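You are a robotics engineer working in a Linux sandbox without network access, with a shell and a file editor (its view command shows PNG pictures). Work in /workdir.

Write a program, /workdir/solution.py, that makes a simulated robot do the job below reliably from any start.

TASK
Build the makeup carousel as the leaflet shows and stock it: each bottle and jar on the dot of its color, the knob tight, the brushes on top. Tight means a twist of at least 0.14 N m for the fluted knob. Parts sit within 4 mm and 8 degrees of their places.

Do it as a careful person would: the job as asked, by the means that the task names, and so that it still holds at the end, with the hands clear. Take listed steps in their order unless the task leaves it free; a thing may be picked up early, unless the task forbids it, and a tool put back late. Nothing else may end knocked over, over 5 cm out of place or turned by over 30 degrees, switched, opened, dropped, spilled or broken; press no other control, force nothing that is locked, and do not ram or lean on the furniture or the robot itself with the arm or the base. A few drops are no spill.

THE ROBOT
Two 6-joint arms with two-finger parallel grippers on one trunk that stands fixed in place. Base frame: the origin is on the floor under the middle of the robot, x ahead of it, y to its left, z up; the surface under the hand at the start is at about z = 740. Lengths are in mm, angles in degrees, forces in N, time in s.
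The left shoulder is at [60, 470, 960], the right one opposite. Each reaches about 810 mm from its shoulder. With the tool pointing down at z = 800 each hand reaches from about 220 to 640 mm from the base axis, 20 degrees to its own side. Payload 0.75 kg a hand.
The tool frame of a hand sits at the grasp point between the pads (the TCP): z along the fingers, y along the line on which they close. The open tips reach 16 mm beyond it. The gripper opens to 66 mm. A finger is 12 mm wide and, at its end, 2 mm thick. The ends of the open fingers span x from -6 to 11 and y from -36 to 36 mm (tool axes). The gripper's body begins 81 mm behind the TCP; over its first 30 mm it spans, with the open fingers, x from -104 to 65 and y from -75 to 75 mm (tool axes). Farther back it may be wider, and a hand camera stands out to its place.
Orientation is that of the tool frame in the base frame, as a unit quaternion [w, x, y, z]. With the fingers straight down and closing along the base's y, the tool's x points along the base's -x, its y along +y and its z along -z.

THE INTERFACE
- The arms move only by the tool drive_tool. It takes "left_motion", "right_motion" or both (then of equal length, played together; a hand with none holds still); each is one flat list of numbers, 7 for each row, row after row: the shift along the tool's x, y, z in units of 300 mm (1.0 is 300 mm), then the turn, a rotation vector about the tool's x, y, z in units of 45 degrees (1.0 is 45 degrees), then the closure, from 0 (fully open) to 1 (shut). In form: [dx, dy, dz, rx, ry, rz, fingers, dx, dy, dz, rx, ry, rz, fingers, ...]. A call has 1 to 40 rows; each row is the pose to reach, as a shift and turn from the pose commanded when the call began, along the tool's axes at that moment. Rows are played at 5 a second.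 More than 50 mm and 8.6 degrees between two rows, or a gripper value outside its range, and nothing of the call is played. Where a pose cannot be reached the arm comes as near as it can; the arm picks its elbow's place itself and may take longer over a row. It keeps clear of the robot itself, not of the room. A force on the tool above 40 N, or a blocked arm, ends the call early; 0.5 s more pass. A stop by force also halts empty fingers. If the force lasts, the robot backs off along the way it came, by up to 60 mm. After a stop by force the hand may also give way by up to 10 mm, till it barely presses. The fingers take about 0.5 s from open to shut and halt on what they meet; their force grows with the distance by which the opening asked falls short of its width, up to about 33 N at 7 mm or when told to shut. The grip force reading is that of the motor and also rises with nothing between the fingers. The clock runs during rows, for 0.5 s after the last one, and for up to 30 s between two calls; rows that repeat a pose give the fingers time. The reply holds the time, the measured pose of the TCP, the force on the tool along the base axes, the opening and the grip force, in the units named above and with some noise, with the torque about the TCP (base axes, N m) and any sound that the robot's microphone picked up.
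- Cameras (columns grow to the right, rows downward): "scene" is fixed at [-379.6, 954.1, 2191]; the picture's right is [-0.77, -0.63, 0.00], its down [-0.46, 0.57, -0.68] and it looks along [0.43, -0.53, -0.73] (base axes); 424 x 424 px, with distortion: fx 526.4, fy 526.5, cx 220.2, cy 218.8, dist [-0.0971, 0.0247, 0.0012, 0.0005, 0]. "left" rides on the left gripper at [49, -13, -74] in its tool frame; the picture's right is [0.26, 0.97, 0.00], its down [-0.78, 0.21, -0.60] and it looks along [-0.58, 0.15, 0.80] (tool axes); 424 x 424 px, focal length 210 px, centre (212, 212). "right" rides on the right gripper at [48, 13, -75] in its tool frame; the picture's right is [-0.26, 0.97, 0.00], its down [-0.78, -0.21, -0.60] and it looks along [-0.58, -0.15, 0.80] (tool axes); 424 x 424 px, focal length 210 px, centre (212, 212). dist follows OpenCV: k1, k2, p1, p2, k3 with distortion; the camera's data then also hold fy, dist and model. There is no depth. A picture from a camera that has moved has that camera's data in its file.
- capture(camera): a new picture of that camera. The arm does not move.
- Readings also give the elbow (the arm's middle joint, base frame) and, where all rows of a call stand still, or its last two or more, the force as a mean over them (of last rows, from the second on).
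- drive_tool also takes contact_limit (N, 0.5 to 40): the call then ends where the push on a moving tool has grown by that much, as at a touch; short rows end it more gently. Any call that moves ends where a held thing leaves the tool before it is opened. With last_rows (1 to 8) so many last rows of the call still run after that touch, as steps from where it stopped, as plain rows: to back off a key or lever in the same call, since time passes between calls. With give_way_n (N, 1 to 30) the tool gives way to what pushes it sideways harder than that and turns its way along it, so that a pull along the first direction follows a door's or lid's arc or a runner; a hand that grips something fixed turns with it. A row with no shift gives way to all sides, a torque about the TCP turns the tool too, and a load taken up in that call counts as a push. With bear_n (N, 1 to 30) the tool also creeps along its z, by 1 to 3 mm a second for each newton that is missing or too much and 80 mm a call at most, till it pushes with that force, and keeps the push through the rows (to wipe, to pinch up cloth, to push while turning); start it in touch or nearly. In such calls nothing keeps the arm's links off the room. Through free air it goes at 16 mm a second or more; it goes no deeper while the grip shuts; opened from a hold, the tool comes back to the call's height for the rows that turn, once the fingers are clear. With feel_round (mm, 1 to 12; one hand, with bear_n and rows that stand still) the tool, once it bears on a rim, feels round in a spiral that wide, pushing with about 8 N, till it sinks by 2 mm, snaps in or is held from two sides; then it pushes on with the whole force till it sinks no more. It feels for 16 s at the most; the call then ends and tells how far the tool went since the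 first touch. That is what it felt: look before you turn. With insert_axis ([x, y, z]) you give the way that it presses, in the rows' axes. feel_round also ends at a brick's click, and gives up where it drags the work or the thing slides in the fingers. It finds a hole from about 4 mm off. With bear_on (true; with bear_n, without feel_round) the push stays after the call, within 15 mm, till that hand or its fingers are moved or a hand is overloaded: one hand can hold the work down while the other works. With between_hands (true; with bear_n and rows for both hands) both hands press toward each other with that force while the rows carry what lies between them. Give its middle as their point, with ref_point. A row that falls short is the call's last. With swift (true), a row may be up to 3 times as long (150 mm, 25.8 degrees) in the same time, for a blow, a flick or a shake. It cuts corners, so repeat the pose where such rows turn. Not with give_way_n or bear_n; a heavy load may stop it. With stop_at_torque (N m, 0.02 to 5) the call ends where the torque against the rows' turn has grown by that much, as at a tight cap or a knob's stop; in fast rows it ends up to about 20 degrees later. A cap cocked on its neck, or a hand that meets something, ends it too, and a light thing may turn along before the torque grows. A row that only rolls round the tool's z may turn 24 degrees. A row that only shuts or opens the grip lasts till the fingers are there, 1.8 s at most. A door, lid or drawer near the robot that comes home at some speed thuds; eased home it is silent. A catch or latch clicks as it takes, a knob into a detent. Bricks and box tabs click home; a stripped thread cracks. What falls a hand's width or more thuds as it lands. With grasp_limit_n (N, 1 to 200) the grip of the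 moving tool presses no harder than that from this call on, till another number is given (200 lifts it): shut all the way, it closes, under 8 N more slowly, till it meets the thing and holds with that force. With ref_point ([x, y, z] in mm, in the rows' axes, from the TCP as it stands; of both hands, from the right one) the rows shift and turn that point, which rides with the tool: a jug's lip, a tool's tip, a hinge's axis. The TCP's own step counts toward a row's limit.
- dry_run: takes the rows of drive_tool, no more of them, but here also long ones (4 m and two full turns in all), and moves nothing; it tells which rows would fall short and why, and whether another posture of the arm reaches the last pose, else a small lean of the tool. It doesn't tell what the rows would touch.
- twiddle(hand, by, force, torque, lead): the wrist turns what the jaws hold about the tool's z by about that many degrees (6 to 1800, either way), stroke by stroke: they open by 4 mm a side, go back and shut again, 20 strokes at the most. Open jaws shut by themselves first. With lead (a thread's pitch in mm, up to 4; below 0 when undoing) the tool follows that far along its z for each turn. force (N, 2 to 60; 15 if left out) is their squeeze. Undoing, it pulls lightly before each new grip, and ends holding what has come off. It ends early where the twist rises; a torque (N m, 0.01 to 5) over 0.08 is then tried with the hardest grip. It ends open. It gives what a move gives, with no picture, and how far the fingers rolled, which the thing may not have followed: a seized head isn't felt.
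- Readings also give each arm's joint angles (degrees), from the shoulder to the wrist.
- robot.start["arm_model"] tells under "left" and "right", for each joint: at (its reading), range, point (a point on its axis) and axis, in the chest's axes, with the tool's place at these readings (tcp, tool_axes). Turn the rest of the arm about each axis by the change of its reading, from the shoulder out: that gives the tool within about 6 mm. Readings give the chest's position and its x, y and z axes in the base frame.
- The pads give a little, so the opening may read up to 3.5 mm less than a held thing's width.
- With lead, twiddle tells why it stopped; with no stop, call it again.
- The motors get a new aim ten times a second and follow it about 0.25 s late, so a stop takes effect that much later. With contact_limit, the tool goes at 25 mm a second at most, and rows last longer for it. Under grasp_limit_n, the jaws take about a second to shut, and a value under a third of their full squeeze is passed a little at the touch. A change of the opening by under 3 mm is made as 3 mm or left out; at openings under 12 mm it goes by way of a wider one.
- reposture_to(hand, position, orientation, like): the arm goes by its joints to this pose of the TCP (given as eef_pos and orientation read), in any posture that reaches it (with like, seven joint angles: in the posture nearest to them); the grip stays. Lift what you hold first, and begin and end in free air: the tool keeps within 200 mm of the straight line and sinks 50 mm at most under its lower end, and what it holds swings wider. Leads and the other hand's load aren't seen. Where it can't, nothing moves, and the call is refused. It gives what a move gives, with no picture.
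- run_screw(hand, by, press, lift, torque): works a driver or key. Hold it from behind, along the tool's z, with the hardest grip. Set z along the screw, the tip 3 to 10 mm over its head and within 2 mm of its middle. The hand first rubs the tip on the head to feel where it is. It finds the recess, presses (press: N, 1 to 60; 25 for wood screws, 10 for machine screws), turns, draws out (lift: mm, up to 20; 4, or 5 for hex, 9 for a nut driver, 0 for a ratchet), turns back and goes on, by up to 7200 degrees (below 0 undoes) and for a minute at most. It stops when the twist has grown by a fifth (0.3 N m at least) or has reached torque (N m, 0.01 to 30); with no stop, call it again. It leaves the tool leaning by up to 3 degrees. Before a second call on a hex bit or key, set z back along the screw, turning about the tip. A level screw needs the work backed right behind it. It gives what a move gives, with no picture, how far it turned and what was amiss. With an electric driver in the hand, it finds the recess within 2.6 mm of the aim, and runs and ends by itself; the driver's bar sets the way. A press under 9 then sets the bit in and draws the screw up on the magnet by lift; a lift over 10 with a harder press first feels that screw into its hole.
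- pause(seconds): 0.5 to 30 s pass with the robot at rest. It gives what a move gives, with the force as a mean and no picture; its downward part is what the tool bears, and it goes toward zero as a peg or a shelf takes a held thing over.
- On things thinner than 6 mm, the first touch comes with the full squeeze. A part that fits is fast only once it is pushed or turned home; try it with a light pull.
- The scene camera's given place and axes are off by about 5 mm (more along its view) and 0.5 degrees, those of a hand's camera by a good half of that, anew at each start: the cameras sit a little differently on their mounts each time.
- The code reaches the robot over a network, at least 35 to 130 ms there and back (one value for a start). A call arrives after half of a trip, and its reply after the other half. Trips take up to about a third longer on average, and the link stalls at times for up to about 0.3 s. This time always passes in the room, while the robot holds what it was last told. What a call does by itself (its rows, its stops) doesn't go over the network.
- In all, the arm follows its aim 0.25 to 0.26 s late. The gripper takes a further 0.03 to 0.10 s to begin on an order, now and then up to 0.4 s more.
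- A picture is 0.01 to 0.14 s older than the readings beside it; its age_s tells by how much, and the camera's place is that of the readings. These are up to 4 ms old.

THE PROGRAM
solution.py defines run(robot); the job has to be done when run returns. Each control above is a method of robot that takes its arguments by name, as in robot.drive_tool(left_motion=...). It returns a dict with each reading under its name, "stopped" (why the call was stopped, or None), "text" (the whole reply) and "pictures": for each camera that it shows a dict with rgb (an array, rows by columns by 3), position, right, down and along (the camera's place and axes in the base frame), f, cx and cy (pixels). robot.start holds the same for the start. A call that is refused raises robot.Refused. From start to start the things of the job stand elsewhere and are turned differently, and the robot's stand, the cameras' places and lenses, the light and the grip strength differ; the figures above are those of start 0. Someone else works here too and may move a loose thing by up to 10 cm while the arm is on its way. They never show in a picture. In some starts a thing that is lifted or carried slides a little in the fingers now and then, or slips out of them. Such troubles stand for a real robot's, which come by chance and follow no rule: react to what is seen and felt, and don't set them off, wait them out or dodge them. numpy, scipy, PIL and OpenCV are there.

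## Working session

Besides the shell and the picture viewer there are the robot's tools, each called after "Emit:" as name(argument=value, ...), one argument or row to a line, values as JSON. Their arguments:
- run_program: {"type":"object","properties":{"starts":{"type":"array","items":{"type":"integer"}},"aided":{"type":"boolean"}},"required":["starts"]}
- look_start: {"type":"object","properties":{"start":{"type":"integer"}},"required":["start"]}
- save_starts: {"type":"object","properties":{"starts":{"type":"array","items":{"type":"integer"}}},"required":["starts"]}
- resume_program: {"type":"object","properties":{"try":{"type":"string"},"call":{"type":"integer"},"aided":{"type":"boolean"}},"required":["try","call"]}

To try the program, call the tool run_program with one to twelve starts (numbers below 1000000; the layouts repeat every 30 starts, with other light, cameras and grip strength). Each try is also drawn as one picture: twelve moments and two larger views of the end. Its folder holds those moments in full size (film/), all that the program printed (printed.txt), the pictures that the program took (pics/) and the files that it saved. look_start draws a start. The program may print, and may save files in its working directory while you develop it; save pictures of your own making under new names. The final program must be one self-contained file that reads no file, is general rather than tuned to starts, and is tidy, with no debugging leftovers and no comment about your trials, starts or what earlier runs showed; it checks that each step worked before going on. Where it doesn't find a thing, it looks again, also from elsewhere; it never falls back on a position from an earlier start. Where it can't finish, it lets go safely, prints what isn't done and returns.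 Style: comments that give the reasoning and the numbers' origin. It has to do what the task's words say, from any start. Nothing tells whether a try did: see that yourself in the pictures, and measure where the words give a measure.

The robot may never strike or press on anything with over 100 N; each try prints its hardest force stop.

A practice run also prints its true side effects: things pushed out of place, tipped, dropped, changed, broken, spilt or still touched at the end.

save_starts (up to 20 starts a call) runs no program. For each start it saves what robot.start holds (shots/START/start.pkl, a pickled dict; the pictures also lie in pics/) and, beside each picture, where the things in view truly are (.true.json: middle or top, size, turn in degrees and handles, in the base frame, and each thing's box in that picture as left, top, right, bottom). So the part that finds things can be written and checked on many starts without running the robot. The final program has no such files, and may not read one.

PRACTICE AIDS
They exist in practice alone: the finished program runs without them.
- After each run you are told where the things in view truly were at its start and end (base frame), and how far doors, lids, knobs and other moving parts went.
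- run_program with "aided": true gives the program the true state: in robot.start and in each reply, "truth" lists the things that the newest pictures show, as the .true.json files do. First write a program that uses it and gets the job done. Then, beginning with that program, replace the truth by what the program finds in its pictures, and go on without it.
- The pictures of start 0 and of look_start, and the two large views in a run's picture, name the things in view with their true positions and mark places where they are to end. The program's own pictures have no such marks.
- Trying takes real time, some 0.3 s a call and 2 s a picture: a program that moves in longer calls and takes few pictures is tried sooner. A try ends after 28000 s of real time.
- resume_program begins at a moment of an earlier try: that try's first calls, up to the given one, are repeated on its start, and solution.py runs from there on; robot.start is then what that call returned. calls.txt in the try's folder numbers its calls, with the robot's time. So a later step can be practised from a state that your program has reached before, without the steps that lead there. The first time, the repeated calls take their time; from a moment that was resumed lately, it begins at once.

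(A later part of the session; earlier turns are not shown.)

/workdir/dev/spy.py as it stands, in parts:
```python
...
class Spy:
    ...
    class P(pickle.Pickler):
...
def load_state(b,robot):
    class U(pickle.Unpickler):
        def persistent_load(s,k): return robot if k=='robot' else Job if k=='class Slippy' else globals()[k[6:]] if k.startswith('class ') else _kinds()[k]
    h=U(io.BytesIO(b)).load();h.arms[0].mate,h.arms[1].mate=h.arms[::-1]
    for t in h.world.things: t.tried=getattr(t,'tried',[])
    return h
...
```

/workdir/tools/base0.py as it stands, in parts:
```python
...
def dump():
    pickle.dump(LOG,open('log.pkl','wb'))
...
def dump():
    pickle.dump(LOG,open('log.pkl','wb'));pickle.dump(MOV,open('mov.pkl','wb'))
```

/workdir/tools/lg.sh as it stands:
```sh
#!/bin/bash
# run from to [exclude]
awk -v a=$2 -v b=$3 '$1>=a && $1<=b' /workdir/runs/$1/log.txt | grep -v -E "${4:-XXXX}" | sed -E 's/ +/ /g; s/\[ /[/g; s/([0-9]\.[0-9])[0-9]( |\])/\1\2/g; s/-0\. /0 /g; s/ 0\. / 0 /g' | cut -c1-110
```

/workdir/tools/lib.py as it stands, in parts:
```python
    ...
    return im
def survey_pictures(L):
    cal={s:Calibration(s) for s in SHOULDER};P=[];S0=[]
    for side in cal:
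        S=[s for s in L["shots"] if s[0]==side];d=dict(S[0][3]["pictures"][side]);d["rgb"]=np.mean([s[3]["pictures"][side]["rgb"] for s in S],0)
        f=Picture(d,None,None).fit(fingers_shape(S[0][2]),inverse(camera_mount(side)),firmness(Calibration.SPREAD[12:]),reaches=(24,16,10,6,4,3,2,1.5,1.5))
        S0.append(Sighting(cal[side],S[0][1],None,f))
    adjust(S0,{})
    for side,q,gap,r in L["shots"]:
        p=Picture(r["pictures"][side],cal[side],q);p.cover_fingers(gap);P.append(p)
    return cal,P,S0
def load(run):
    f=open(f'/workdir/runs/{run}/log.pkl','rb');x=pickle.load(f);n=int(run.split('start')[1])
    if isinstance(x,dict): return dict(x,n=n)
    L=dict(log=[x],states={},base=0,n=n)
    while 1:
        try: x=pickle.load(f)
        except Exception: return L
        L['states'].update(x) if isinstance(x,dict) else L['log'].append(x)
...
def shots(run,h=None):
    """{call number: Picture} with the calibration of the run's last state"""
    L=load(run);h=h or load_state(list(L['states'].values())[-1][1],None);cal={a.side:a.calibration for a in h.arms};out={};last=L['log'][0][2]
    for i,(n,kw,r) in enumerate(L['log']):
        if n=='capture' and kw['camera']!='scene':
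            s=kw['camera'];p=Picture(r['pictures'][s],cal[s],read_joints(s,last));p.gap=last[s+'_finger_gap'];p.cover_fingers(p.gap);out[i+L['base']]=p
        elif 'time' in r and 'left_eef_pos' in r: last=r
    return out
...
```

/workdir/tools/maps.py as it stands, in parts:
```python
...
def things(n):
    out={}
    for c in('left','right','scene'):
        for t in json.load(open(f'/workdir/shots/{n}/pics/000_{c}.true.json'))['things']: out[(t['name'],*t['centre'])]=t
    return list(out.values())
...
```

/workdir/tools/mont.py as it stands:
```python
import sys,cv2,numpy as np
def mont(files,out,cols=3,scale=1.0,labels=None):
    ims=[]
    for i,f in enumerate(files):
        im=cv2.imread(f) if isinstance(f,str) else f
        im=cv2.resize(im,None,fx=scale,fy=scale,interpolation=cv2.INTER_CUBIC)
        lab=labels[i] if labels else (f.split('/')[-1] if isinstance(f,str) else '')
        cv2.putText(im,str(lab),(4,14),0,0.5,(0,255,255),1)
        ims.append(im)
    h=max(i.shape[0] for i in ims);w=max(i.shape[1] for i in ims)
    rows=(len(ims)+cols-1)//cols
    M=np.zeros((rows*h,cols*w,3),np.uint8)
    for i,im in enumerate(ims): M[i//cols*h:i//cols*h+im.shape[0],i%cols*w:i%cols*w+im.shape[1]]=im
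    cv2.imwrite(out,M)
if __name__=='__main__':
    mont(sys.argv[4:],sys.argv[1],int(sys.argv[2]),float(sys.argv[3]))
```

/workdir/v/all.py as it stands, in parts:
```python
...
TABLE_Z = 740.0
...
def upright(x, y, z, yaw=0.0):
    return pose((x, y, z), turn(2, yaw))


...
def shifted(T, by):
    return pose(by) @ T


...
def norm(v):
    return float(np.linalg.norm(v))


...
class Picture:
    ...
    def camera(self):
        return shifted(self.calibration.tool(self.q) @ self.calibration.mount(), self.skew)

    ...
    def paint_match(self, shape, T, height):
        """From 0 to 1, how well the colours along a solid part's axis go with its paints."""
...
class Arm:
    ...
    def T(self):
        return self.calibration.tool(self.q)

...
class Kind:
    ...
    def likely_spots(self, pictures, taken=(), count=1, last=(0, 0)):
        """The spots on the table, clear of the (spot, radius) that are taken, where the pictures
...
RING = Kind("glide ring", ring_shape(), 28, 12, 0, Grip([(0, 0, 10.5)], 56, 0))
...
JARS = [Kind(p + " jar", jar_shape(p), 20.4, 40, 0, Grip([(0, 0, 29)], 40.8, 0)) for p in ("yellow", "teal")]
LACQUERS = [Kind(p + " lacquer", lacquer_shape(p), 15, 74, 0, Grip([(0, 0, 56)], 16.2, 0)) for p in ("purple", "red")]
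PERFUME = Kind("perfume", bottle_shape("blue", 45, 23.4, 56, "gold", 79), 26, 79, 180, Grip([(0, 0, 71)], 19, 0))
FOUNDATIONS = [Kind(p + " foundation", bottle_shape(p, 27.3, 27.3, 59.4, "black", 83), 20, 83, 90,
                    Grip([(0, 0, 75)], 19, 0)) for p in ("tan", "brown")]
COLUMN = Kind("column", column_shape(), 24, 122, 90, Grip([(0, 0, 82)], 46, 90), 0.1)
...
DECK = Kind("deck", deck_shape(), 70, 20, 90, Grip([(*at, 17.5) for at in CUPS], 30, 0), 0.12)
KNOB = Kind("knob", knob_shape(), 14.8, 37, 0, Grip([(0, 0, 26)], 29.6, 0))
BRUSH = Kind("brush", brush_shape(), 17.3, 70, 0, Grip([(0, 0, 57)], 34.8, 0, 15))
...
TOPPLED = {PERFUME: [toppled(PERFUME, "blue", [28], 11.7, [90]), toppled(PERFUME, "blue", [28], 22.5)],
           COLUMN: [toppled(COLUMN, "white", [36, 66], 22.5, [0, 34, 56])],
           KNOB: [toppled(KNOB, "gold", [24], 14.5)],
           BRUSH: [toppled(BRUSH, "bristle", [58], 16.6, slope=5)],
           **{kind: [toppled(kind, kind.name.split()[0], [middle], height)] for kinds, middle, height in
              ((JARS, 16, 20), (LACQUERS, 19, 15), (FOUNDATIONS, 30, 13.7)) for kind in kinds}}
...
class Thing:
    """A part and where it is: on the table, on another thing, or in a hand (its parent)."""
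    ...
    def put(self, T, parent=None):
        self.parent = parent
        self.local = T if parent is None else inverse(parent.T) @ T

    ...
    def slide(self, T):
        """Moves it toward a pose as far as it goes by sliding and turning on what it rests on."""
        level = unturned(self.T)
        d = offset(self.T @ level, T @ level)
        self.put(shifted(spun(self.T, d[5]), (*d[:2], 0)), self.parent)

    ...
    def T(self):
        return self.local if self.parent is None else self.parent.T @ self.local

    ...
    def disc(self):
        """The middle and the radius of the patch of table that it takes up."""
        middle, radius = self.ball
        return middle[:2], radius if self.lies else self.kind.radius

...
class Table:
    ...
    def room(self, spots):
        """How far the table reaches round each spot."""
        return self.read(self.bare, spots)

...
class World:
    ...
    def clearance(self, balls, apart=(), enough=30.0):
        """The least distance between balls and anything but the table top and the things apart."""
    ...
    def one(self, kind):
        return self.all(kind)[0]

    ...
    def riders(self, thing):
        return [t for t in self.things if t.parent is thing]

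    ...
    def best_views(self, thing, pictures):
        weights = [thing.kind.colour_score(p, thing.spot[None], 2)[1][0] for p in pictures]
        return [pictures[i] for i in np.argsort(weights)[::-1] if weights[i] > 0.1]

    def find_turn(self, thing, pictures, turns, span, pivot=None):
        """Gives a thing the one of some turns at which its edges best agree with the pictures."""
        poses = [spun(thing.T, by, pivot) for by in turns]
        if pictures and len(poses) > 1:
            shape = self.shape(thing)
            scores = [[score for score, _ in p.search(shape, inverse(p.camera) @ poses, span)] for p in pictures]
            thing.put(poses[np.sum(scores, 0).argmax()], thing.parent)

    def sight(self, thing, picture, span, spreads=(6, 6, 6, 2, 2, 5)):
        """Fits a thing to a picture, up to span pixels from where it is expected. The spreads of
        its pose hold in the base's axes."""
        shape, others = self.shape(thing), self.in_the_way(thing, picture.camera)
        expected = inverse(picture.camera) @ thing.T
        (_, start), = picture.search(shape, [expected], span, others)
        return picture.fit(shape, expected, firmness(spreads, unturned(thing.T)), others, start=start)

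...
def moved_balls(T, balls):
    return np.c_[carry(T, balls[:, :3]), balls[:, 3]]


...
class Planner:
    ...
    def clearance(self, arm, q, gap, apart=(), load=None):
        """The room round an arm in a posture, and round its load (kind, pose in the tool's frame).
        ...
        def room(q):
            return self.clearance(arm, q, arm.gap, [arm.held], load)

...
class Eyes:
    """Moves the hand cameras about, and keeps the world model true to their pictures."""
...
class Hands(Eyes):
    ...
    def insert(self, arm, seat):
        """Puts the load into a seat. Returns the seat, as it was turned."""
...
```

```bash
cd /workdir; tools/lg.sh 040_start75 165 240; python3 - <<'E'
import sys;sys.path.insert(0,'/workdir/tools')
from lib import *
for run,kind in (('040_start75',KNOB),('040_start72',COLUMN),('040_start77',COLUMN),('040_start77',LACQUERS[1]),('040_start89',COLUMN),('040_start64',KNOB)):
    L=load(run);print(run,kind.name);last=None
    for k in L['states']:
        if 'trouble' in k or 'survey' in k:
            h=load_state(L['states'][k][1],None);t=h.world.one(kind)
            if last is None or norm(t.spot-last)>6: print('  ',k,L['states'][k][0],np.round(t.T[:3,3]).tolist(),np.round(t.T[:3,2],1).tolist(),type(t.parent).__name__)
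            last=t.spot
E
```

```text
165 MARK trouble7 444 38 249
165 SAY Try 1 with the foot: the knob would not go into its place.
166 MARK trouble8 445 38 249
170 spot foot [1.9 -0.2 -0.1 0 ] 0.9 1.0
172 spot foot [-0.1 -0.7 -0.2 -0.0] 0.9 1.0
174 spot foot [0.1 -0.1 -0.4 0 ] 0.9 0.77
179 grip 15.5 [0.9 0.0 0.3 0.1 0.3 0.1]
184 slid [-1.1 2.3 -3.0 0.4 -0.0 -0.5] [0.1, -1.1, -9.7]
187 spot foot [0.4 -0.7 -0.3 0.0] 0.6 0.69
187 MARK foot1 490 39 249
187 plan glide ring right 1.9 10
192 spot foot [-0.5 3.0 -0.0 0.0] 0.9 0.94
194 spot glide ring [-0.6 -0.3 -0.0 -0.0] 0.8 0.77
196 spot glide ring [0.1 -0.1 -0.3 -0.4] 0.9 0.75
201 grip 53.1 [2.2 -0.0 0.8 -0.0 0.7 0.2]
201 SAY Try 1 with the glide ring: the glide ring cannot be set down the way it lies in the fingers.
202 MARK trouble9 525 41 249
204 SAY Try 2 with the glide ring: the glide ring slipped out of the fingers.
205 MARK trouble10 529 41 249
210 spot glide ring [-5.6 4.0 -0.0 0.0] 0.9 0.79
210 plan glide ring right 1.8 10
212 spot foot [-0.0 0.2 0 0 ] 0.9 0.96
214 spot glide ring [0.2 -0.0 -0.0 0 ] 0.9 0.77
216 spot glide ring [0.3 0.0 -0.4 -0.1] 0.9 0.75
223 grip 53.3 [0.5 -0.2 1.0 0.0 0.0 0.2]
223 SAY Try 3 with the glide ring: the glide ring cannot be set down the way it lies in the fingers.
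224 MARK trouble11 556 42 249
228 held right [0.0 0.1 0.7 0.1 -0.0 -0.1] 0.9 0.62
230 lowered -2 [-1.5 -0.0 0.7 0.0 0.3 0.2] [-11.3, -0.6, 5.9]
237 spot glide ring [-0.2 -0.1 0.0 0 ] 0.9 0.77
237 plan glide ring right 1.4 0
240 spot foot [0.0 -0.2 -0.0 0 ] 0.9 0.96
040_start75 knob
   survey1 49 [270.0, 38.0, 740.0] [0.0, 0.0, 1.0] NoneType
   trouble1 89 [277.0, 627.0, 758.0] [0.0, 0.0, 1.0] Arm
   trouble2 106 [598.0, 483.0, 754.0] [-0.9, 0.4, 0.0] NoneType
   trouble3 117 [514.0, 519.0, 754.0] [-0.1, 1.0, 0.0] NoneType
   trouble5 131 [506.0, 514.0, 754.0] [-0.1, 1.0, 0.0] NoneType
040_start72 column
   survey1 49 [270.0, 48.0, 740.0] [0.0, 0.0, 1.0] NoneType
   trouble1 106 [413.0, 509.0, 761.0] [0.0, 0.0, 1.0] Arm
   trouble2 138 [635.0, 476.0, 762.0] [-0.0, -1.0, 0.0] NoneType
   trouble3 164 [628.0, 491.0, 762.0] [-0.0, -1.0, 0.0] NoneType
   trouble4 188 [769.0, 241.0, 762.0] [-0.6, 0.8, 0.0] NoneType
   trouble6 235 [644.0, 304.0, 762.0] [-0.1, 1.0, 0.0] NoneType
   trouble17 890 [640.0, 398.0, 762.0] [-0.0, -1.0, 0.0] NoneType
   trouble19 939 [713.0, 578.0, 762.0] [0.8, 0.6, 0.0] NoneType
   trouble20 960 [646.0, 395.0, 762.0] [0.0, 1.0, 0.0] NoneType
   trouble21 984 [785.0, 631.0, 762.0] [-0.7, -0.8, 0.0] NoneType
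   trouble23 1196 [314.0, -16.0, 771.0] [0.0, 0.0, 1.0] Thing
040_start77 column
   survey1 49 [201.0, 216.0, 740.0] [0.0, 0.0, 1.0] NoneType
   trouble6 268 [237.0, 184.0, 740.0] [0.0, 0.0, 1.0] NoneType
   trouble8 315 [250.0, 177.0, 762.0] [1.0, 0.0, 0.0] NoneType
   trouble13 417 [252.0, 175.0, 762.0] [1.0, -0.0, 0.0] NoneType
040_start77 red lacquer
   survey1 49 [287.0, -16.0, 740.0] [0.0, 0.0, 1.0] NoneType
   trouble1 89 [294.0, -279.0, 764.0] [0.0, -0.0, 1.0] Arm
   trouble2 116 [251.0, -6.0, 755.0] [-0.1, -1.0, 0.0] NoneType
   trouble3 175 [263.0, -16.0, 755.0] [-1.0, 0.1, 0.0] NoneType
040_start89 column
   survey1 49 [319.0, 35.0, 740.0] [0.0, 0.0, 1.0] NoneType
   trouble1 411 [353.0, -38.0, 842.0] [-0.0, 0.0, 1.0] Arm
   trouble2 442 [652.0, 232.0, 762.0] [0.0, -1.0, 0.0] NoneType
040_start64 knob
   survey1 49 [376.0, -29.0, 740.0] [0.0, 0.0, 1.0] NoneType
   trouble1 618 [350.0, -29.0, 919.0] [-0.0, 0.0, 1.0] Arm
   trouble2 631 [475.0, 504.0, 754.0] [-0.0, 1.0, 0.0] NoneType
   trouble3 642 [468.0, 486.0, 740.0] [0.0, 0.0, 1.0] NoneType
   trouble4 657 [463.0, 480.0, 740.0] [0.0, 0.0, 1.0] NoneType
   trouble5 664 [470.0, 483.0, 740.0] [0.0, 0.0, 1.0] NoneType
   trouble6 680 [358.0, -27.0, 915.0] [-0.3, 0.2, 0.9] Arm
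   trouble7 780 [342.0, -26.0, 883.0] [-0.2, 0.6, 0.7] Thing
```

```bash
cd /workdir; python3 - <<'E'
import sys;sys.path.insert(0,'/workdir/tools')
from lib import *
ims=[]
for run,c in (('040_start75',89),('040_start75',166),('040_start72',138),('040_start77',116),('040_start77',315),('040_start64',631)):
    L=load(run)
    i=max(i for i,(n,kw,r) in enumerate(L['log']) if n=='capture' and kw['camera']=='scene' and i<=c)
    im=np.asarray(L['log'][i][2]['pictures']['scene']['rgb'])[...,::-1].astype('u1').copy();im=cv2.resize(im,None,fx=1.25,fy=1.25,interpolation=cv2.INTER_CUBIC);cv2.putText(im,run[4:]+' %d'%i,(5,20),0,.7,(0,0,255),2);ims.append(im)
cv2.imwrite('v/a.png',np.vstack([np.hstack(ims[:3]),np.hstack(ims[3:])]))
E
```

```text
(no output)
```

View /workdir/v/a.png

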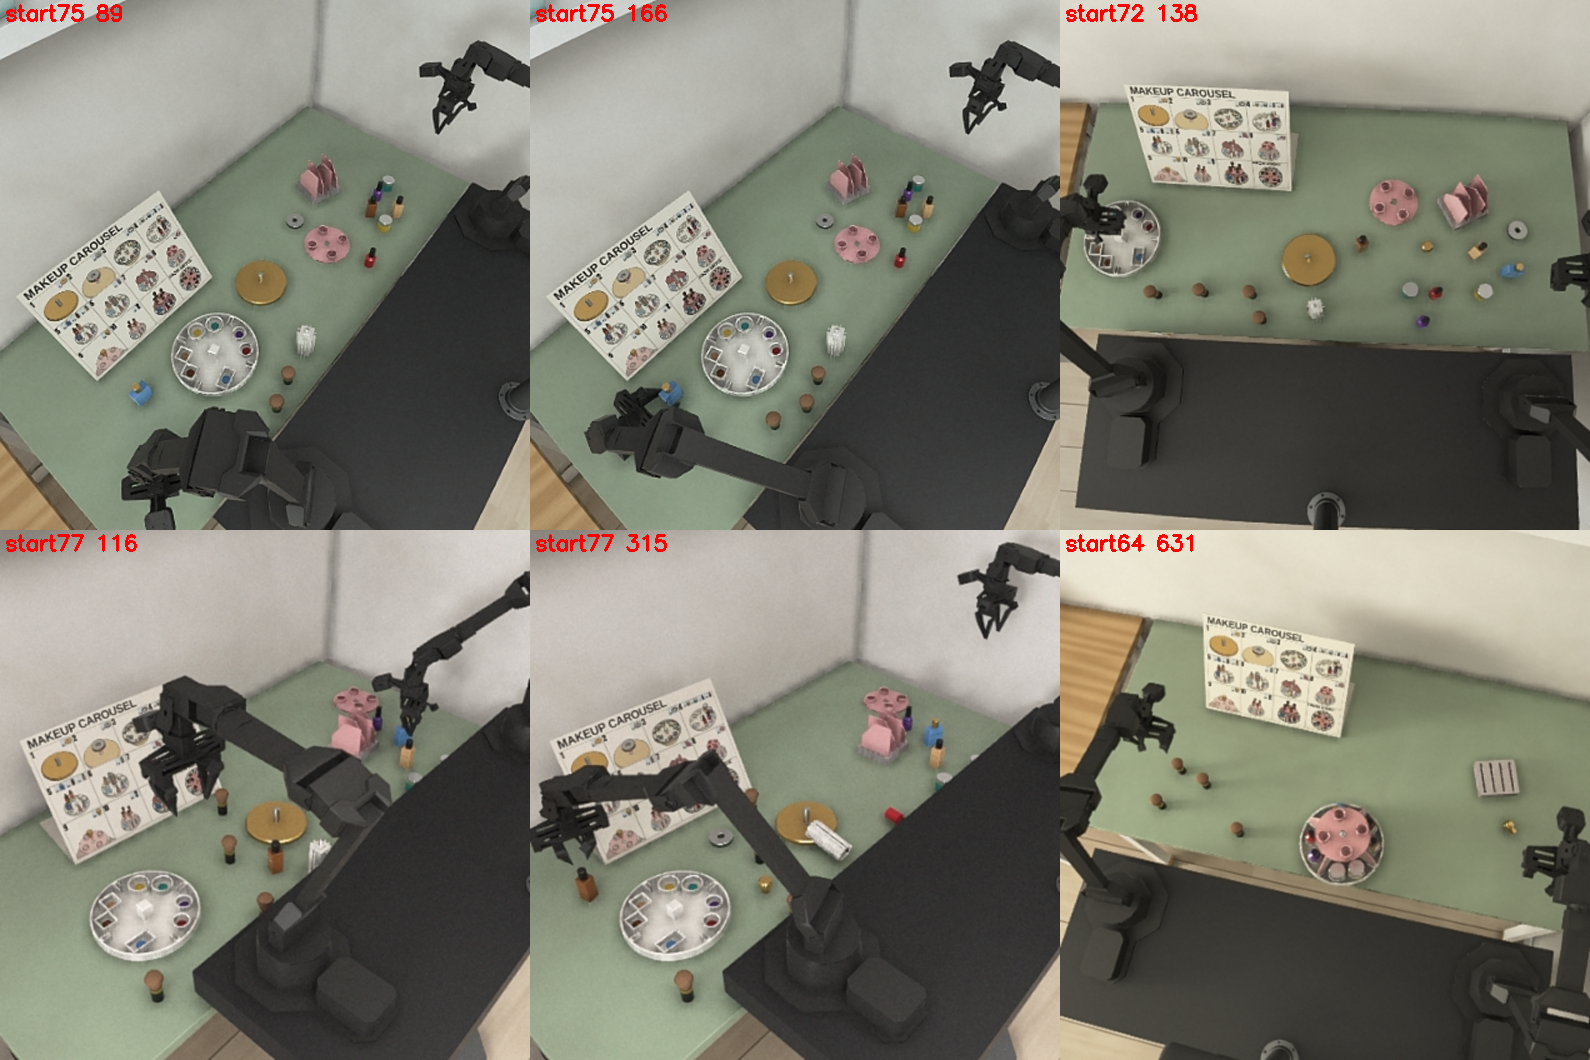

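```bash
cd /workdir; cat v/f1.py; sed -n 1,208p src/d_view.py; ls runs | tr '\n' ' '
```

```text
import sys;sys.path.insert(0,'/workdir/tools')
from lib import *
Eyes.log=lambda s,*a:None
ims=[]
for run,a,b,name in [('037_start3',330,341,'perfume'),('037_start21',166,177,'perfume'),('037_start12',235,244,'perfume'),('037_start12',264,272,'perfume'),('037_start12',65,74,'column'),('037_start0',267,276,'perfume'),('037_start0',97,106,'red lacquer'),('037_start21',115,124,'knob'),('037_start21',524,533,'tan foundation'),('037_start0',64,75,'knob'),('037_start8',162,170,'column'),('037_start0',319,327,'brown foundation')]:
    L=load(run);key=max((k for k in L['states'] if L['states'][k][0]<=a),key=lambda k:L['states'][k][0]);h=load_state(L['states'][key][1],None)
    S=shots(run,h);P=[S[i] for i in sorted(S) if a<i<=b];t=[t for t in h.world.things if t.name==name][0];t.put(upright(*t.spot,740))
    for k in [2]:
        t0=time.time();ok=h.world.locate(t,P[:k],True);p=h.world.best_views(t,P[:k])[0];f=h.world.sight(t,p,6,RESTING)
        print(run,k,ok,t.ball[0],round(heading(t.T[:2,2])),round(f.match,2),[round(h.world.sight(t,p,6,RESTING).match,2) for p in P[:k]],round(p.paint_match(t.kind.shape,f.T,t.kind.height),2),round(time.time()-t0))
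    ims.append(draw(p,[(t.kind.shape,f.T)],280))
cv2.imwrite('/workdir/v/a.png',np.vstack([np.hstack(ims[:4]),np.hstack(ims[4:8]),np.hstack(ims[8:])]))


# ------------------------------------------------------------------------------ pictures

FAINTEST_EDGE = 4.0   # grey levels a pixel: about twice what the grain makes
EDGE_NOISE = 0.8      # px; neighbouring points err together, so more than one point's scatter

# Each paint's log(R/G), log(B/G) and log brightness, less those of the table top, which takes
# out a camera's cast and exposure.
GREY = np.array([0.09, 0.11])
PAINTS = {"table": (0, 0, -0.05), "white": (0.09, 0.11, 0.1), "steel": (0.09, 0.12, 0.1), "black": (0.09, 0.08, -1.2),
          "gold": (0.29, -0.33, -0.1), "pink": (0.37, 0.16, 0), "rack": (0.17, 0.14, -0.2),
          "red": (0.95, 0.12, -0.6), "purple": (0.37, 0.68, -0.45), "yellow": (0.21, -0.6, -0.4),
          "teal": (-0.52, 0.04, -0.55), "blue": (-0.25, 0.41, -0.15), "tan": (0.27, -0.145, -0.1),
          "brown": (0.43, -0.23, -0.7), "bristle": (0.38, -0.08, -0.4)}

# A fitted pose, its inverse covariance, the share of the visible outline that lies on edges,
# and the share of the outline that is visible.
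Fit = collections.namedtuple("Fit", "T info match visible")


def evidence(fit):
    """How much speaks for a fit. About a quarter of any outline finds edges by chance."""
    return fit.visible * (fit.match - 0.25)


def tint(rgb):
    logs = np.log(np.asarray(rgb, np.float32) + 4)
    return np.stack([logs[..., 0] - logs[..., 1], logs[..., 2] - logs[..., 1], logs.mean(-1)], -1)


def likeness(tints, paint):
    """From 0 to 1, how well tints (relative to the table's) go with a paint."""
    if paint == "ground":   # the table, or the robot's black plate behind it
        return np.maximum(likeness(tints, "table"), 0.6 * likeness(tints, "black"))
    ideal = np.array(PAINTS[paint], np.float32)
    off = tints - ideal
    if paint == "black":
        return np.clip((-0.5 - tints[..., 2]) / 0.4, 0, 1) * (np.abs(off[..., :2]).max(-1) < 0.25)
    # Gloss, shade and blur change a paint's saturation and brightness much more than its hue.
    depth = norm(ideal[:2] - GREY)
    x, y = unit(ideal[:2] - GREY) if depth > 0.05 else (1, 0)
    miss = (((off[..., 0] * x + off[..., 1] * y) / (0.04 + 0.45 * depth ** 1.5)) ** 2
            + ((off[..., 1] * x - off[..., 0] * y) / (0.04 + 0.07 * depth)) ** 2 + (off[..., 2] / 0.6) ** 2)
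    return 1 / (1 + (miss / 2) ** 2)


class Picture:
    """One picture of a hand camera, with the arm's calibration and its joint readings then."""

    def __init__(self, data, calibration, q):
        self.data, self.calibration, self.q = data, calibration, q
        self.skew = np.zeros(3)   # a correction of the camera's place
        self.focal = data["f"]
        # The given centre counts from the picture's corner, arrays from the first pixel's middle.
        self.centre = np.array([data["cx"], data["cy"]]) - 0.5
        self.smooth = self.blurred(0.6)
        self.open = np.ones(self.smooth.shape[:2], bool)

    def blurred(self, by):
        return cv2.GaussianBlur(np.asarray(self.data["rgb"], np.float32), (0, 0), by)

    @property
    def camera(self):
        return shifted(self.calibration.tool(self.q) @ self.calibration.mount(), self.skew)

    def slopes(self):
        soft = self.blurred(1.0)
        return (np.stack([cv2.Sobel(soft, -1, 1, 0), cv2.Sobel(soft, -1, 0, 1)], -1) / 8).astype(np.float16)

    def tints(self):
        soft = self.blurred(1.0)
        tints = tint(soft)
        red, blue = tints[..., 0], tints[..., 1]
        green = self.open & (np.abs(red + blue + 0.25) < 0.12) & (np.abs(red - blue - 0.08) < 0.32)
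        tints -= np.median(tints[green], 0) if green.sum() > 500 else np.float32((-0.04, -0.2, 4.85))
        # An overexposed pixel has lost the camera's cast along with its colour.
        tints[(soft.min(-1) > 215) & (soft.max(-1) > 243)] = PAINTS["white"]
        return tints

    def cover_fingers(self, gap):
        covered = np.zeros(self.open.shape, np.uint8)
        covered[-40:] = 1   # the gripper's rail
        for corners in fingers(gap):
            pixels = self.project(carry(inverse(self.calibration.mount()), corners))
            cv2.fillConvexPoly(covered, cv2.convexHull(np.rint(pixels).astype(np.int32)), 1)
        self.open = cv2.dilate(covered, np.ones((5, 5), np.uint8)) == 0

    def project(self, points):
        return points[..., :2] / np.maximum(points[..., 2:], 1.0) * self.focal + self.centre

    def rays(self, pixels):
        flat = (np.asarray(pixels, float) - self.centre) / self.focal
        return np.concatenate([flat, np.ones_like(flat[..., :1])], -1)

    def shows(self, pixels):
        i = np.rint(pixels).astype(int)
        size = np.array(self.open.shape[::-1])
        inside = ((i >= 3) & (i < size - 3)).all(-1)
        i = np.clip(i, 0, size - 1)
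        return inside & self.open[i[..., 1], i[..., 0]]

    def sample(self, pixels):
        pixels = pixels.astype(np.float32)
        return cv2.remap(self.smooth, pixels[..., 0], pixels[..., 1], cv2.INTER_CUBIC, borderMode=cv2.BORDER_REPLICATE)

    def outline(self, marks, T):
        """Pixels and inward normals of edge points of a part at T (in the camera's frame)."""
        points = carry(T, marks[:, :3])
        pixels = self.project(points)
        run = self.project(points + marks[:, 3:6] @ T[:3, :3].T) - pixels
        return pixels, unit(run)[:, ::-1] * (1, -1), np.linalg.norm(run, axis=1) * points[:, 2] / self.focal

    def visible(self, shape, T, others=(), most=4000):
        """Which of a shape's edge points this picture shows; others are (shape, pose) in the way."""
        eye = inverse(T)[:3, 3]
        marks = shape.edges(eye)
        marks = marks[::1 + len(marks) // most]
        pixels, _, length = self.outline(marks, T)
        seen = self.shows(pixels) & (length > 0.12) & (carry(T, marks[:, :3])[:, 2] > 15)
        for other, where in [(shape, T), *others]:
            i = np.flatnonzero(seen)
            back = inverse(where)
            seen[i] = ~other.hides(carry(back @ T, marks[i, :3]), back[:3, 3])
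        return marks, seen

    def edge_strength(self, pixels, normals, cues, steps):
        """Colour slope across each edge at the given steps along its normal."""
        along = normals[:, ::-1] * (1, -1)
        grid = pixels[:, None] + np.r_[steps[0] - 0.5, steps, steps[-1] + 0.5][:, None] * normals[:, None]
        colour = sum(self.sample(grid + k * along[:, None]) for k in (-1, 0, 1)) / 3
        slope = colour[:, 2:] - colour[:, :-2]
        agrees = (slope * cues[:, None]).sum(-1) >= 0
        return np.linalg.norm(slope, axis=-1) * agrees

    def nearest_edges(self, pixels, normals, cues, reach):
        """How far along each normal the likeliest edge lies, and its strength (0 for none)."""
        steps = np.arange(-np.ceil(reach) - 0.5, np.ceil(reach) + 0.6, 0.5)
        s = self.edge_strength(pixels, normals, cues, steps)
        before, here, after = s[:, :-2], s[:, 1:-1], s[:, 2:]
        peak = (here >= before) & (here > after) & (here > FAINTEST_EDGE)
        merit = peak * np.sqrt(here) * np.exp(-0.5 * (steps[1:-1] / (0.6 * reach)) ** 2)
        row, k = np.arange(len(s)), merit.argmax(1)
        a, b, c = before[row, k], here[row, k], after[row, k]
        fine = np.clip(0.25 * (a - c) / np.minimum(a - 2 * b + c, -1e-6), -0.25, 0.25)
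        return steps[1:-1][k] + fine, b * peak[row, k]

    def fit(self, shape, T, prior, others=(), reaches=(4, 3, 2.5, 2, 1.5, 1.5), start=None):
        """Slides a shape onto the picture's edges; prior is the firmness of the expected pose T."""
        expected, T = T, T if start is None else start
        for i, reach in enumerate(reaches):
            if i % 3 == 0:
                marks, seen = self.visible(shape, T, others)
                marks = marks[seen]
            if len(marks) < 12:
                return Fit(T, np.zeros((6, 6)), 0.0, 0.0)
            pixels, normals, _ = self.outline(marks, T)
            points = carry(T, marks[:, :3])
            # Close up, the shapes' own errors of about 0.6 mm are more than a pixel.
            slack = np.clip(0.6 * self.focal / points[:, 2], 0.9, 1.8)
            reach = max(reach, np.median(slack) + 0.6)
            gaps, strength = self.nearest_edges(pixels, normals, marks[:, 6:], reach)
            pull = np.c_[normals, -(normals * points[:, :2]).sum(1) / points[:, 2]] * self.focal / points[:, 2:]
            pull = pull @ T[:3, :3]
            J = np.c_[pull, np.radians(np.cross(marks[:, :3], pull))]
            step, back = np.zeros(6), offset(T, expected)
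            for _ in range(3):
                miss = gaps - J @ step
                weight = np.minimum(strength / 15, 1) / (1 + (miss * 4 / reach) ** 2) / EDGE_NOISE ** 2
                info = J.T @ (J * weight[:, None])
                step = np.linalg.solve(info + prior, J.T @ (weight * gaps) + prior @ back)
            T = T @ nudge(step)
        return Fit(T, info, float(np.mean((strength > 0) & (np.abs(miss) < slack))), len(marks) / len(seen))

    def search(self, shape, guesses, span, others=()):
        """Slides each guess by up to span pixels onto the most edges. Returns (score, pose) of each."""
        results = []
        for T in guesses:
            marks, seen = self.visible(shape, T, others, most=400)
            marks = marks[seen]
            if len(marks) < 12:
                results.append((0.0, T))
                continue
            pixels, normals, _ = self.outline(marks, T)
            grid = np.rint(pixels).astype(int)[:, :, None] + np.arange(-span, span + 1)
            grid = np.clip(grid, 0, len(self.open) - 1)
            slope = np.einsum("nvuck,nk->nvuc", self.slopes[grid[:, 1, :, None], grid[:, 0, None, :]], normals)
            agrees = np.einsum("nvuc,nc->nvu", slope, marks[:, 6:]) >= 0
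            score = (np.minimum(np.linalg.norm(slope, axis=-1), 12) * agrees).mean(0)
            v, u = np.unravel_index(score.argmax(), score.shape)
            results.append((score.max(), self.slid(T, pixels.mean(0), (u - span, v - span))))
        return results

    def paint_match(self, shape, T, height):
        """From 0 to 1, how well the colours along a solid part's axis go with its paints."""
        points = np.outer(np.linspace(0.1, 0.95, 18) * height, UP)
        pixels = np.rint(self.project(carry(T, points))).astype(int)
        paints = [shape.solids[k][0] for k in shape.cast(points, inverse(T)[:3, 3])[0]]
        alike = [likeness(self.tints[v, u], paint) for (u, v), paint in zip(pixels, paints)
                 if paint and self.shows(np.array([u, v]))]
        return np.mean(alike or [0.5])

    def slid(self, T, pixel, by):
        """The pose T, swung about the camera so that its picture moves by so many pixels."""
        swing = np.cross(unit(self.rays(pixel)), unit(self.rays(np.add(pixel, by))))
        return nudge(np.r_[0, 0, 0, np.degrees(swing)]) @ T
002_start1 004_start0 005_start16 006_start16 007_start16 008_start16 008_start18 009_start16 009_start5 010_start0 010_start1 010_start17 010_start2 010_start3 010_start8 011_start13 011_start14 011_start20 011_start21 011_start22 011_start29 011_start3 011_start4 012_start7 013_start7 014_start7 015_start7 016_start7 017_start7 018_start7 019_start7 020_start7 021_start7 022_start7 023_start3 023_start7 024_start7 025_start3 026_start3 027_start5 028_start0 028_start1 028_start2 029_start10 029_start11 029_start12 029_start13 029_start14 029_start15 029_start16 029_start17 029_start4 029_start6 029_start8 029_start9 030_start18 030_start19 030_start20 030_start21 030_start22 030_start23 030_start24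 030_start25 030_start26 030_start27 030_start28 030_start29 031_start0 031_start1 031_start10 031_start11 031_start12 031_start2 031_start24 031_start26 031_start4 031_start6 031_start8 031_start9 032_start1 032_start12 032_start2 032_start24 032_start4 032_start6 033_start1 033_start12 033_start15 033_start24 033_start34 033_start9 034_start15 034_start17 034_start20 034_start22 034_start27 034_start3 034_start34 034_start9 035_start13 035_start14 035_start16 035_start18 035_start19 035_start21 035_start23 035_start25 035_start5 035_start7 036_start25 037_start0 037_start12 037_start21 037_start28 037_start3 037_start8 038_start33 038_start55 039_start60 039_start62 039_start66 039_start68 039_start70 039_start71 039_start80 039_start82 039_start86 039_start87 040_start61 040_start64 040_start69 040_start72 040_start75 040_start77 040_start84 040_start88 040_start89 040_start98 
```

```bash
cd /workdir; cat > v/h3.py <<'E'
import sys;sys.path.insert(0,'/workdir/tools')
from lib import *
Eyes.log=lambda s,*a:None
def offers(w,thing,pictures):
    kind,before,out=thing.kind,thing.T,[]
    taken=[(t.disc[0],t.kind.radius) for t in w.things if thing not in (t,t.parent) and t.T[2,3]<TABLE_Z+30]
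    for finder,rests in [(kind,[np.eye(4)])]+TOPPLED.get(kind,[]):
        turns=np.arange(0,max(kind.period,1) if finder is kind else 90,min(6,300/kind.radius))
        spots=finder.likely_spots(pictures,taken,5,before[:2,3])
        for (score,spot),rest in itertools.product(spots,rests):
            if score>max(.25,.6*spots[0][0]):
                thing.put(upright(*spot,TABLE_Z)@rest)
                views=w.best_views(thing,pictures)[:3]
                w.find_turn(thing,views[:2],turns,finder.doubt,(*spot,0))
                fits=[w.sight(thing,p,finder.doubt) for p in views]
                if not fits: continue
                m=np.mean([f.match for f in fits])
                if score*m*m<.12: continue
                thing.slide(views[0].camera@fits[0].T)
                pm=np.mean([p.paint_match(kind.shape,f.T,kind.height) for p,f in zip(views,fits)]) if kind in TOPPLED else 1
                again=[w.sight(thing,p,1,(1,1,.5,1,1,2)) for p in views]
                out.append(dict(T=thing.T,score=score,match=[round(f.match,2) for f in fits],vis=[round(f.visible,2) for f in fits],again=[round(f.match,2) for f in again],pm=pm,clear=w.clearance(moved_balls(thing.T,kind.balls),[thing,*w.riders(thing)]),room=float(w.table.room(thing.disc[0])),lies=bool(thing.lies),mid=thing.disc[0],old=score*m*m*pm))
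    thing.put(before)
    return out
res=[]
def record(tag,run,thing,o,true):
    res.append((tag,run,thing.name,o,true));pickle.dump(res,open('/workdir/v/off_%s.pkl'%sys.argv[1],'wb'))
if sys.argv[1]=='a':
  for run,a,b,name in [('037_start3',330,341,'perfume'),('037_start21',166,177,'perfume'),('037_start12',235,244,'perfume'),('037_start12',264,272,'perfume'),('037_start12',65,74,'column'),('037_start0',267,276,'perfume'),('037_start0',97,106,'red lacquer'),('037_start21',115,124,'knob'),('037_start21',524,533,'tan foundation'),('037_start0',64,75,'knob'),('037_start8',162,170,'column'),('037_start0',319,327,'brown foundation')]:
    L=load(run);key=max((k for k in L['states'] if L['states'][k][0]<=a),key=lambda k:L['states'][k][0]);h=load_state(L['states'][key][1],None)
    S=shots(run,h);P=[S[i] for i in sorted(S) if a<i<=b];t=[t for t in h.world.things if t.name==name][0];t.put(upright(*t.spot,740))
    record('lying',run,t,offers(h.world,t,P[:2]),None)
  # the searches of 040
  for run,a,b,name in [('040_start98',178,186,'knob'),('040_start61',284,292,'teal jar'),('040_start75',89,99,'knob'),('040_start72',106,114,'column'),('040_start64',618,626,'knob'),('040_start89',411,420,'column'),('040_start77',89,99,'red lacquer'),('040_start77',290,299,'column')]:
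    L=load(run);key=max((k for k in L['states'] if L['states'][k][0]<=a),key=lambda k:L['states'][k][0]);h=load_state(L['states'][key][1],None)
    S=shots(run,h);P=[S[i] for i in sorted(S) if a<i<=b];t=[t for t in h.world.things if t.name==name][0];t.put(upright(*t.spot,740))
    record('040',run,t,offers(h.world,t,P[:2]),None)
for run in dict(a=['039_start60'],b=['039_start62','039_start66','039_start70'])[sys.argv[1]]:
    L=load(run);h=load_state(L['states']['survey1'][1],None);S=shots(run,h);P=[S[i] for i in sorted(S) if i<=L['states']['survey1'][0]];w=h.world;rs=np.random.RandomState(0)
    for kind in [KNOB,COLUMN,BRUSH,*JARS,*LACQUERS,*FOUNDATIONS,PERFUME,RING,DECK]:
        t=w.one(kind);true=t.T
        V=w.best_views(t,P)[:2];t.put(shifted(true,(50,50,0)));record('up',run,t,offers(w,t,V),true);t.put(true)
        g=Thing(kind,upright(400,0,740));w.things.append(g)
        record('negall',run,g,offers(w,g,P),None)
        for k in rs.choice(16,2,replace=False): record('neg',run,g,offers(w,g,P[k:k+2]),None)
        w.things.remove(g)
E
(timeout 560 python3 v/h3.py a > v/h3a.txt 2>&1 &) ; timeout 560 python3 v/h3.py b > v/h3b.txt 2>&1; cat v/h3a.txt v/h3b.txt | tail; ls -la v/off_*
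```

```text
-rw-r--r-- 1 agent agent 365702 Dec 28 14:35 v/off_a.pkl
-rw-r--r-- 1 agent agent 363337 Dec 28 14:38 v/off_b.pkl
```

```bash
cd /workdir; cat > v/h4.py <<'E'
import pickle,numpy as np
R=pickle.load(open('/workdir/v/off_a.pkl','rb'))+pickle.load(open('/workdir/v/off_b.pkl','rb'))
def show(o): return 'old%.2f sc%.2f m%s again%s v%s pm%.2f cl%.0f room%.0f %s %s'%(o['old'],o['score'],o['match'],o['again'],o['vis'],o['pm'],o['clear'],o['room'],'L' if o['lies'] else 'U',np.round(o['mid']).astype(int))
ups=[]
for tag,run,name,O,true in R:
    ok=[o for o in O if o['old']/max(o['pm'],.01)>=.2]
    if tag=='up':
        b=max(ok,key=lambda o:o['old']) if ok else None
        if b is None or b['lies'] or np.linalg.norm(b['T'][:2,3]-true[:2,3])>5 or b['old']<.4: print('UP?',run[4:],name,b and show(b))
        else: ups.append((b['old'],min(b['again']),max(b['vis']),b['clear'],b['room']))
    elif ok: print(tag,run[4:],name[:8],show(max(ok,key=lambda o:o['old'])).replace('np.float64','').replace('(','').replace(')',''))
print(len(ups),np.percentile(ups,[0,10,50],axis=0).round(2))
E
python3 v/h4.py | sed 's/np.float64//g; s/[()]//g; s/0\././g'
```

```text
lying start3 perfume old.48 sc.75 m[.7, .93] again[.7, .99] v[.66, .57] pm.96 cl-3 room236 L [ 412 -474]
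lying start21 perfume old.43 sc.72 m[.8, .87] again[.82, .88] v[.74, .75] pm.87 cl8 room145 L [390 -86]
lying start12 perfume old.29 sc.69 m[.69] again[.68] v[.74] pm.88 cl8 room195 L [ 385 -371]
lying start12 perfume old.46 sc.75 m[.95, .7] again[.96, .67] v[.62, .74] pm.91 cl8 room195 L [ 385 -371]
lying start12 column old.46 sc.82 m[.76, .76] again[.68, .62] v[.37, .17] pm.97 cl-5 room85 L [276 -37]
lying start0 perfume old.42 sc.80 m[.77, .73] again[.77, .76] v[.74, .73] pm.95 cl30 room235 L [ 442 -574]
lying start0 red lacq old.18 sc.49 m[.78, .7] again[.8, .7] v[.71, .79] pm.67 cl-0 room225 L [ 427 -416]
lying start21 knob old.42 sc.65 m[.94] again[.91] v[.77] pm.72 cl16 room95 L [342 -35]
lying start21 tan foun old.56 sc.74 m[.93, .89] again[.86, .88] v[.66, .61] pm.91 cl25 room100 L [ 345 -288]
lying start0 knob old.35 sc.64 m[.74] again[.23] v[.21] pm1.00 cl-7 room231 L [ 558 -135]
lying start8 column old.51 sc.84 m[.82] again[.83] v[.37] pm.90 cl30 room105 U [398 145]
lying start0 brown fo old.32 sc.69 m[.9] again[.9] v[.78] pm.57 cl30 room30 U [ 230 -403]
040 start98 knob old.53 sc.61 m[1.0] again[1.0] v[.12] pm.88 cl-12 room195 U [ 491 -158]
040 start72 column old.31 sc.61 m[.75] again[.67] v[.31] pm.91 cl0 room0 L [647 410]
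040 start64 knob old.13 sc.36 m[.86] again[.5] v[.15] pm.50 cl12 room210 L [478 519]
040 start89 column old.30 sc.64 m[.73] again[.65] v[.4] pm.89 cl0 room0 L [670 184]
040 start77 red lacq old.16 sc.45 m[.71] again[.65] v[.34] pm.70 cl12 room70 L [246 -38]
040 start77 column old.58 sc.70 m[.95, .94] again[.81, .91] v[.43, .4] pm.93 cl-6 room125 L [310 175]
negall start60 knob old.57 sc.82 m[.8, .86, .84] again[.97, .89, .94] v[.36, .21, .19] pm.99 cl-2 room181 U [380 -11]
neg start60 knob old.64 sc.82 m[.84, .96] again[.87, .92] v[.32, .34] pm.97 cl-0 room181 U [380 -12]
neg start60 knob old.67 sc.92 m[.86] again[.89] v[.21] pm.99 cl-1 room180 U [380 -13]
negall start60 column old.21 sc.56 m[.62, .72, .64] again[.59, .67, .69] v[.37, .52, .42] pm.86 cl0 room5 L [632 333]
neg start60 column old.28 sc.66 m[.66] again[.59] v[.53] pm.98 cl0 room0 U [754 465]
neg start60 column old.32 sc.73 m[.72, .88] again[.73, .64] v[.09, .02] pm.69 cl-14 room80 L [282   2]
neg start60 brush old.01 sc.60 m[.58] again[.38] v[.34] pm.07 cl-5 room211 L [433 457]
neg start60 teal jar old.12 sc.48 m[.65] again[.38] v[.73] pm.57 cl-3 room225 L [426 -98]
UP? start60 red lacquer old.35 sc.66 m[.93, .92] again[.92, .92] v[.8, .8] pm.62 cl30 room125 U [ 326 -368]
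neg start60 tan foun old.20 sc.40 m[1.0] again[.0] v[.06] pm.50 cl19 room30 L [227 137]
neg start60 tan foun old.03 sc.53 m[.62] again[.53] v[.39] pm.16 cl-3 room215 L [429 450]
negall start60 perfume old.18 sc.40 m[.68, .59, .86] again[.68, .42, .53] v[.32, .35, .23] pm.88 cl-7 room160 U [ 360 -523]
neg start60 perfume old.05 sc.77 m[.6] again[.64] v[.42] pm.18 cl-11 room160 L [ 358 -474]
neg start60 glide ri old.25 sc.57 m[.66] again[.59] v[.81] pm1.00 cl0 room0 U [641 104]
neg start62 knob old.39 sc.51 m[.9] again[.45] v[.11] pm.93 cl-4 room135 L [ 385 -224]
neg start62 knob old.32 sc.63 m[1.0] again[.8] v[.33] pm.50 cl-5 room140 L [ 390 -204]
negall start62 column old.24 sc.53 m[.67, .71, .74] again[.62, .65, .77] v[.41, .42, .41] pm.91 cl0 room0 L [726 317]
neg start62 column old.52 sc.72 m[.87] again[.49] v[.04] pm.95 cl4 room127 L [375  49]
neg start62 column old.25 sc.62 m[.65] again[.46] v[.3] pm.97 cl-34 room0 L [ 199 -427]
neg start62 yellow j old.08 sc.57 m[.75] again[.79] v[.54] pm.24 cl-3 room205 L [ 462 -455]
neg start62 teal jar old.03 sc.55 m[.62] again[.62] v[.4] pm.14 cl-9 room260 L [511 -75]
neg start62 red lacq old.33 sc.52 m[1.0] again[.88] v[.27] pm.63 cl-4 room165 U [415 -99]
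negall start62 tan foun old.15 sc.56 m[.53, .84, .67] again[.47, .49, .19] v[.64, .2, .23] pm.59 cl-2 room130 L [ 378 -328]
neg start62 tan foun old.04 sc.39 m[.73] again[.58] v[.29] pm.21 cl-10 room40 L [291 -29]
neg start62 tan foun old.22 sc.61 m[.81] again[.59] v[.15] pm.55 cl-11 room130 L [ 380 -344]
UP? start62 brown foundation old.32 sc.63 m[.85, .89] again[.72, .88] v[.7, .77] pm.66 cl30 room50 U [298 -41]
neg start62 brown fo old.21 sc.74 m[.68] again[.6] v[.37] pm.63 cl-0 room45 L [297 -27]
neg start62 brown fo old.21 sc.74 m[.68] again[.6] v[.37] pm.63 cl-0 room45 L [297 -27]
negall start62 perfume old.36 sc.52 m[.86, 1.0, .95] again[.86, .92, .88] v[.5, .15, .18] pm.78 cl-0 room330 U [ 654 -378]
neg start62 perfume old.33 sc.54 m[1.0, 1.0] again[.95, .76] v[.17, .1] pm.61 cl-4 room330 U [ 660 -379]
neg start62 perfume old.10 sc.62 m[.58] again[.44] v[.48] pm.48 cl-2 room330 L [ 653 -379]
neg start62 glide ri old.58 sc.74 m[.82, .95] again[.79, .36] v[.08, .17] pm1.00 cl-12 room175 U [418 154]
negall start66 knob old.42 sc.76 m[.87, .62, .85] again[.9, .8, .83] v[.53, .48, .41] pm.91 cl-0 room142 U [570  -7]
neg start66 knob old.30 sc.57 m[.71, 1.0] again[.46, .75] v[.19, .2] pm.72 cl-6 room151 L [576 -25]
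neg start66 knob old.56 sc.88 m[.81] again[.81] v[.54] pm.97 cl-0 room142 U [571  -7]
negall start66 column old.18 sc.55 m[.66, .69, .54] again[.58, .46, .44] v[.41, .51, .44] pm.81 cl0 room0 L [660 275]
neg start66 column old.15 sc.56 m[.6, .61] again[.59, .53] v[.17, .21] pm.75 cl0 room0 L [658 378]
neg start66 brush old.13 sc.27 m[1.0] again[.57] v[.15] pm.47 cl-9 room250 L [ 673 -401]
neg start66 yellow j old.02 sc.31 m[.88] again[.28] v[.14] pm.09 cl-12 room190 L [388 -67]
neg start66 teal jar old.01 sc.53 m[.64] again[.63] v[.32] pm.06 cl-6 room194 L [389 -91]
UP? start66 red lacquer old.36 sc.64 m[.95, .91] again[.94, .94] v[.45, .8] pm.65 cl30 room114 U [308 -91]
neg start66 red lacq old.26 sc.44 m[.92] again[.85] v[.39] pm.69 cl-2 room114 U [312 -88]
neg start66 red lacq old.15 sc.64 m[.59] again[.62] v[.15] pm.68 cl-3 room139 L [334 -92]
negall start66 tan foun old.10 sc.52 m[.51, .74, .9] again[.46, .22, .02] v[.36, .19, .07] pm.37 cl-7 room280 L [ 646 -402]
neg start66 tan foun old.12 sc.68 m[.63] again[.64] v[.33] pm.43 cl-10 room292 L [ 635 -388]
UP? start66 perfume old.36 sc.75 m[.88, .88] again[.89, .82] v[.65, .8] pm.62 cl30 room235 U [ 431 -271]
neg start66 perfume old.12 sc.62 m[.62, .54] again[.54, .55] v[.58, .52] pm.57 cl-5 room240 L [ 437 -272]
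neg start66 glide ri old.23 sc.54 m[.66] again[.59] v[.81] pm1.00 cl0 room0 U [705 100]
neg start70 knob old.26 sc.55 m[.96] again[.67] v[.27] pm.50 cl-6 room265 L [458 -40]
neg start70 knob old.17 sc.57 m[.65] again[.63] v[.57] pm.70 cl-7 room245 U [ 438 -163]
UP? start70 column old.29 sc.60 m[.73] again[.7] v[.32] pm.89 cl0 room0 L [748 194]
neg start70 column old.57 sc.76 m[.88] again[.62] v[.06] pm.97 cl-13 room135 L [331 125]
neg start70 yellow j old.02 sc.51 m[.65] again[.64] v[.38] pm.09 cl-7 room215 L [ 412 -292]
UP? start70 teal jar old.35 sc.73 m[.73, .66] again[.7, .63] v[.66, .64] pm.99 cl30 room60 U [255  61]
neg start70 purple l old.36 sc.49 m[.98] again[.71] v[.27] pm.76 cl-4 room175 U [372 -94]
neg start70 purple l old.37 sc.50 m[1.0] again[.73] v[.31] pm.76 cl-5 room180 U [ 373 -103]
UP? start70 red lacquer old.31 sc.61 m[.93, .93] again[.81, .85] v[.8, .8] pm.59 cl28 room80 U [275 182]
neg start70 red lacq old.06 sc.31 m[.94, 1.0] again[.93, .0] v[.14, .12] pm.21 cl-9 room325 L [ 598 -327]
neg start70 tan foun old.22 sc.69 m[.6, .66] again[.67, .51] v[.34, .36] pm.79 cl-2 room245 L [ 442 -172]
neg start70 tan foun old.17 sc.56 m[.86] again[.52] v[.22] pm.41 cl-8 room205 L [405 614]
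UP? start70 brown foundation old.25 sc.62 m[.93, .89] again[.93, .88] v[.78, .76] pm.48 cl30 room70 U [ 263 -214]
neg start70 glide ri old.57 sc.57 m[1.0] again[.03] v[.06] pm1.00 cl-5 room225 U [ 421 -326]
40 [[  .4    .68   .34  24.    4.  ]
 [  .45   .76   .51  26.55  64.5 ]
 [  .54   .88   .75  3.   167.5 ]]
```

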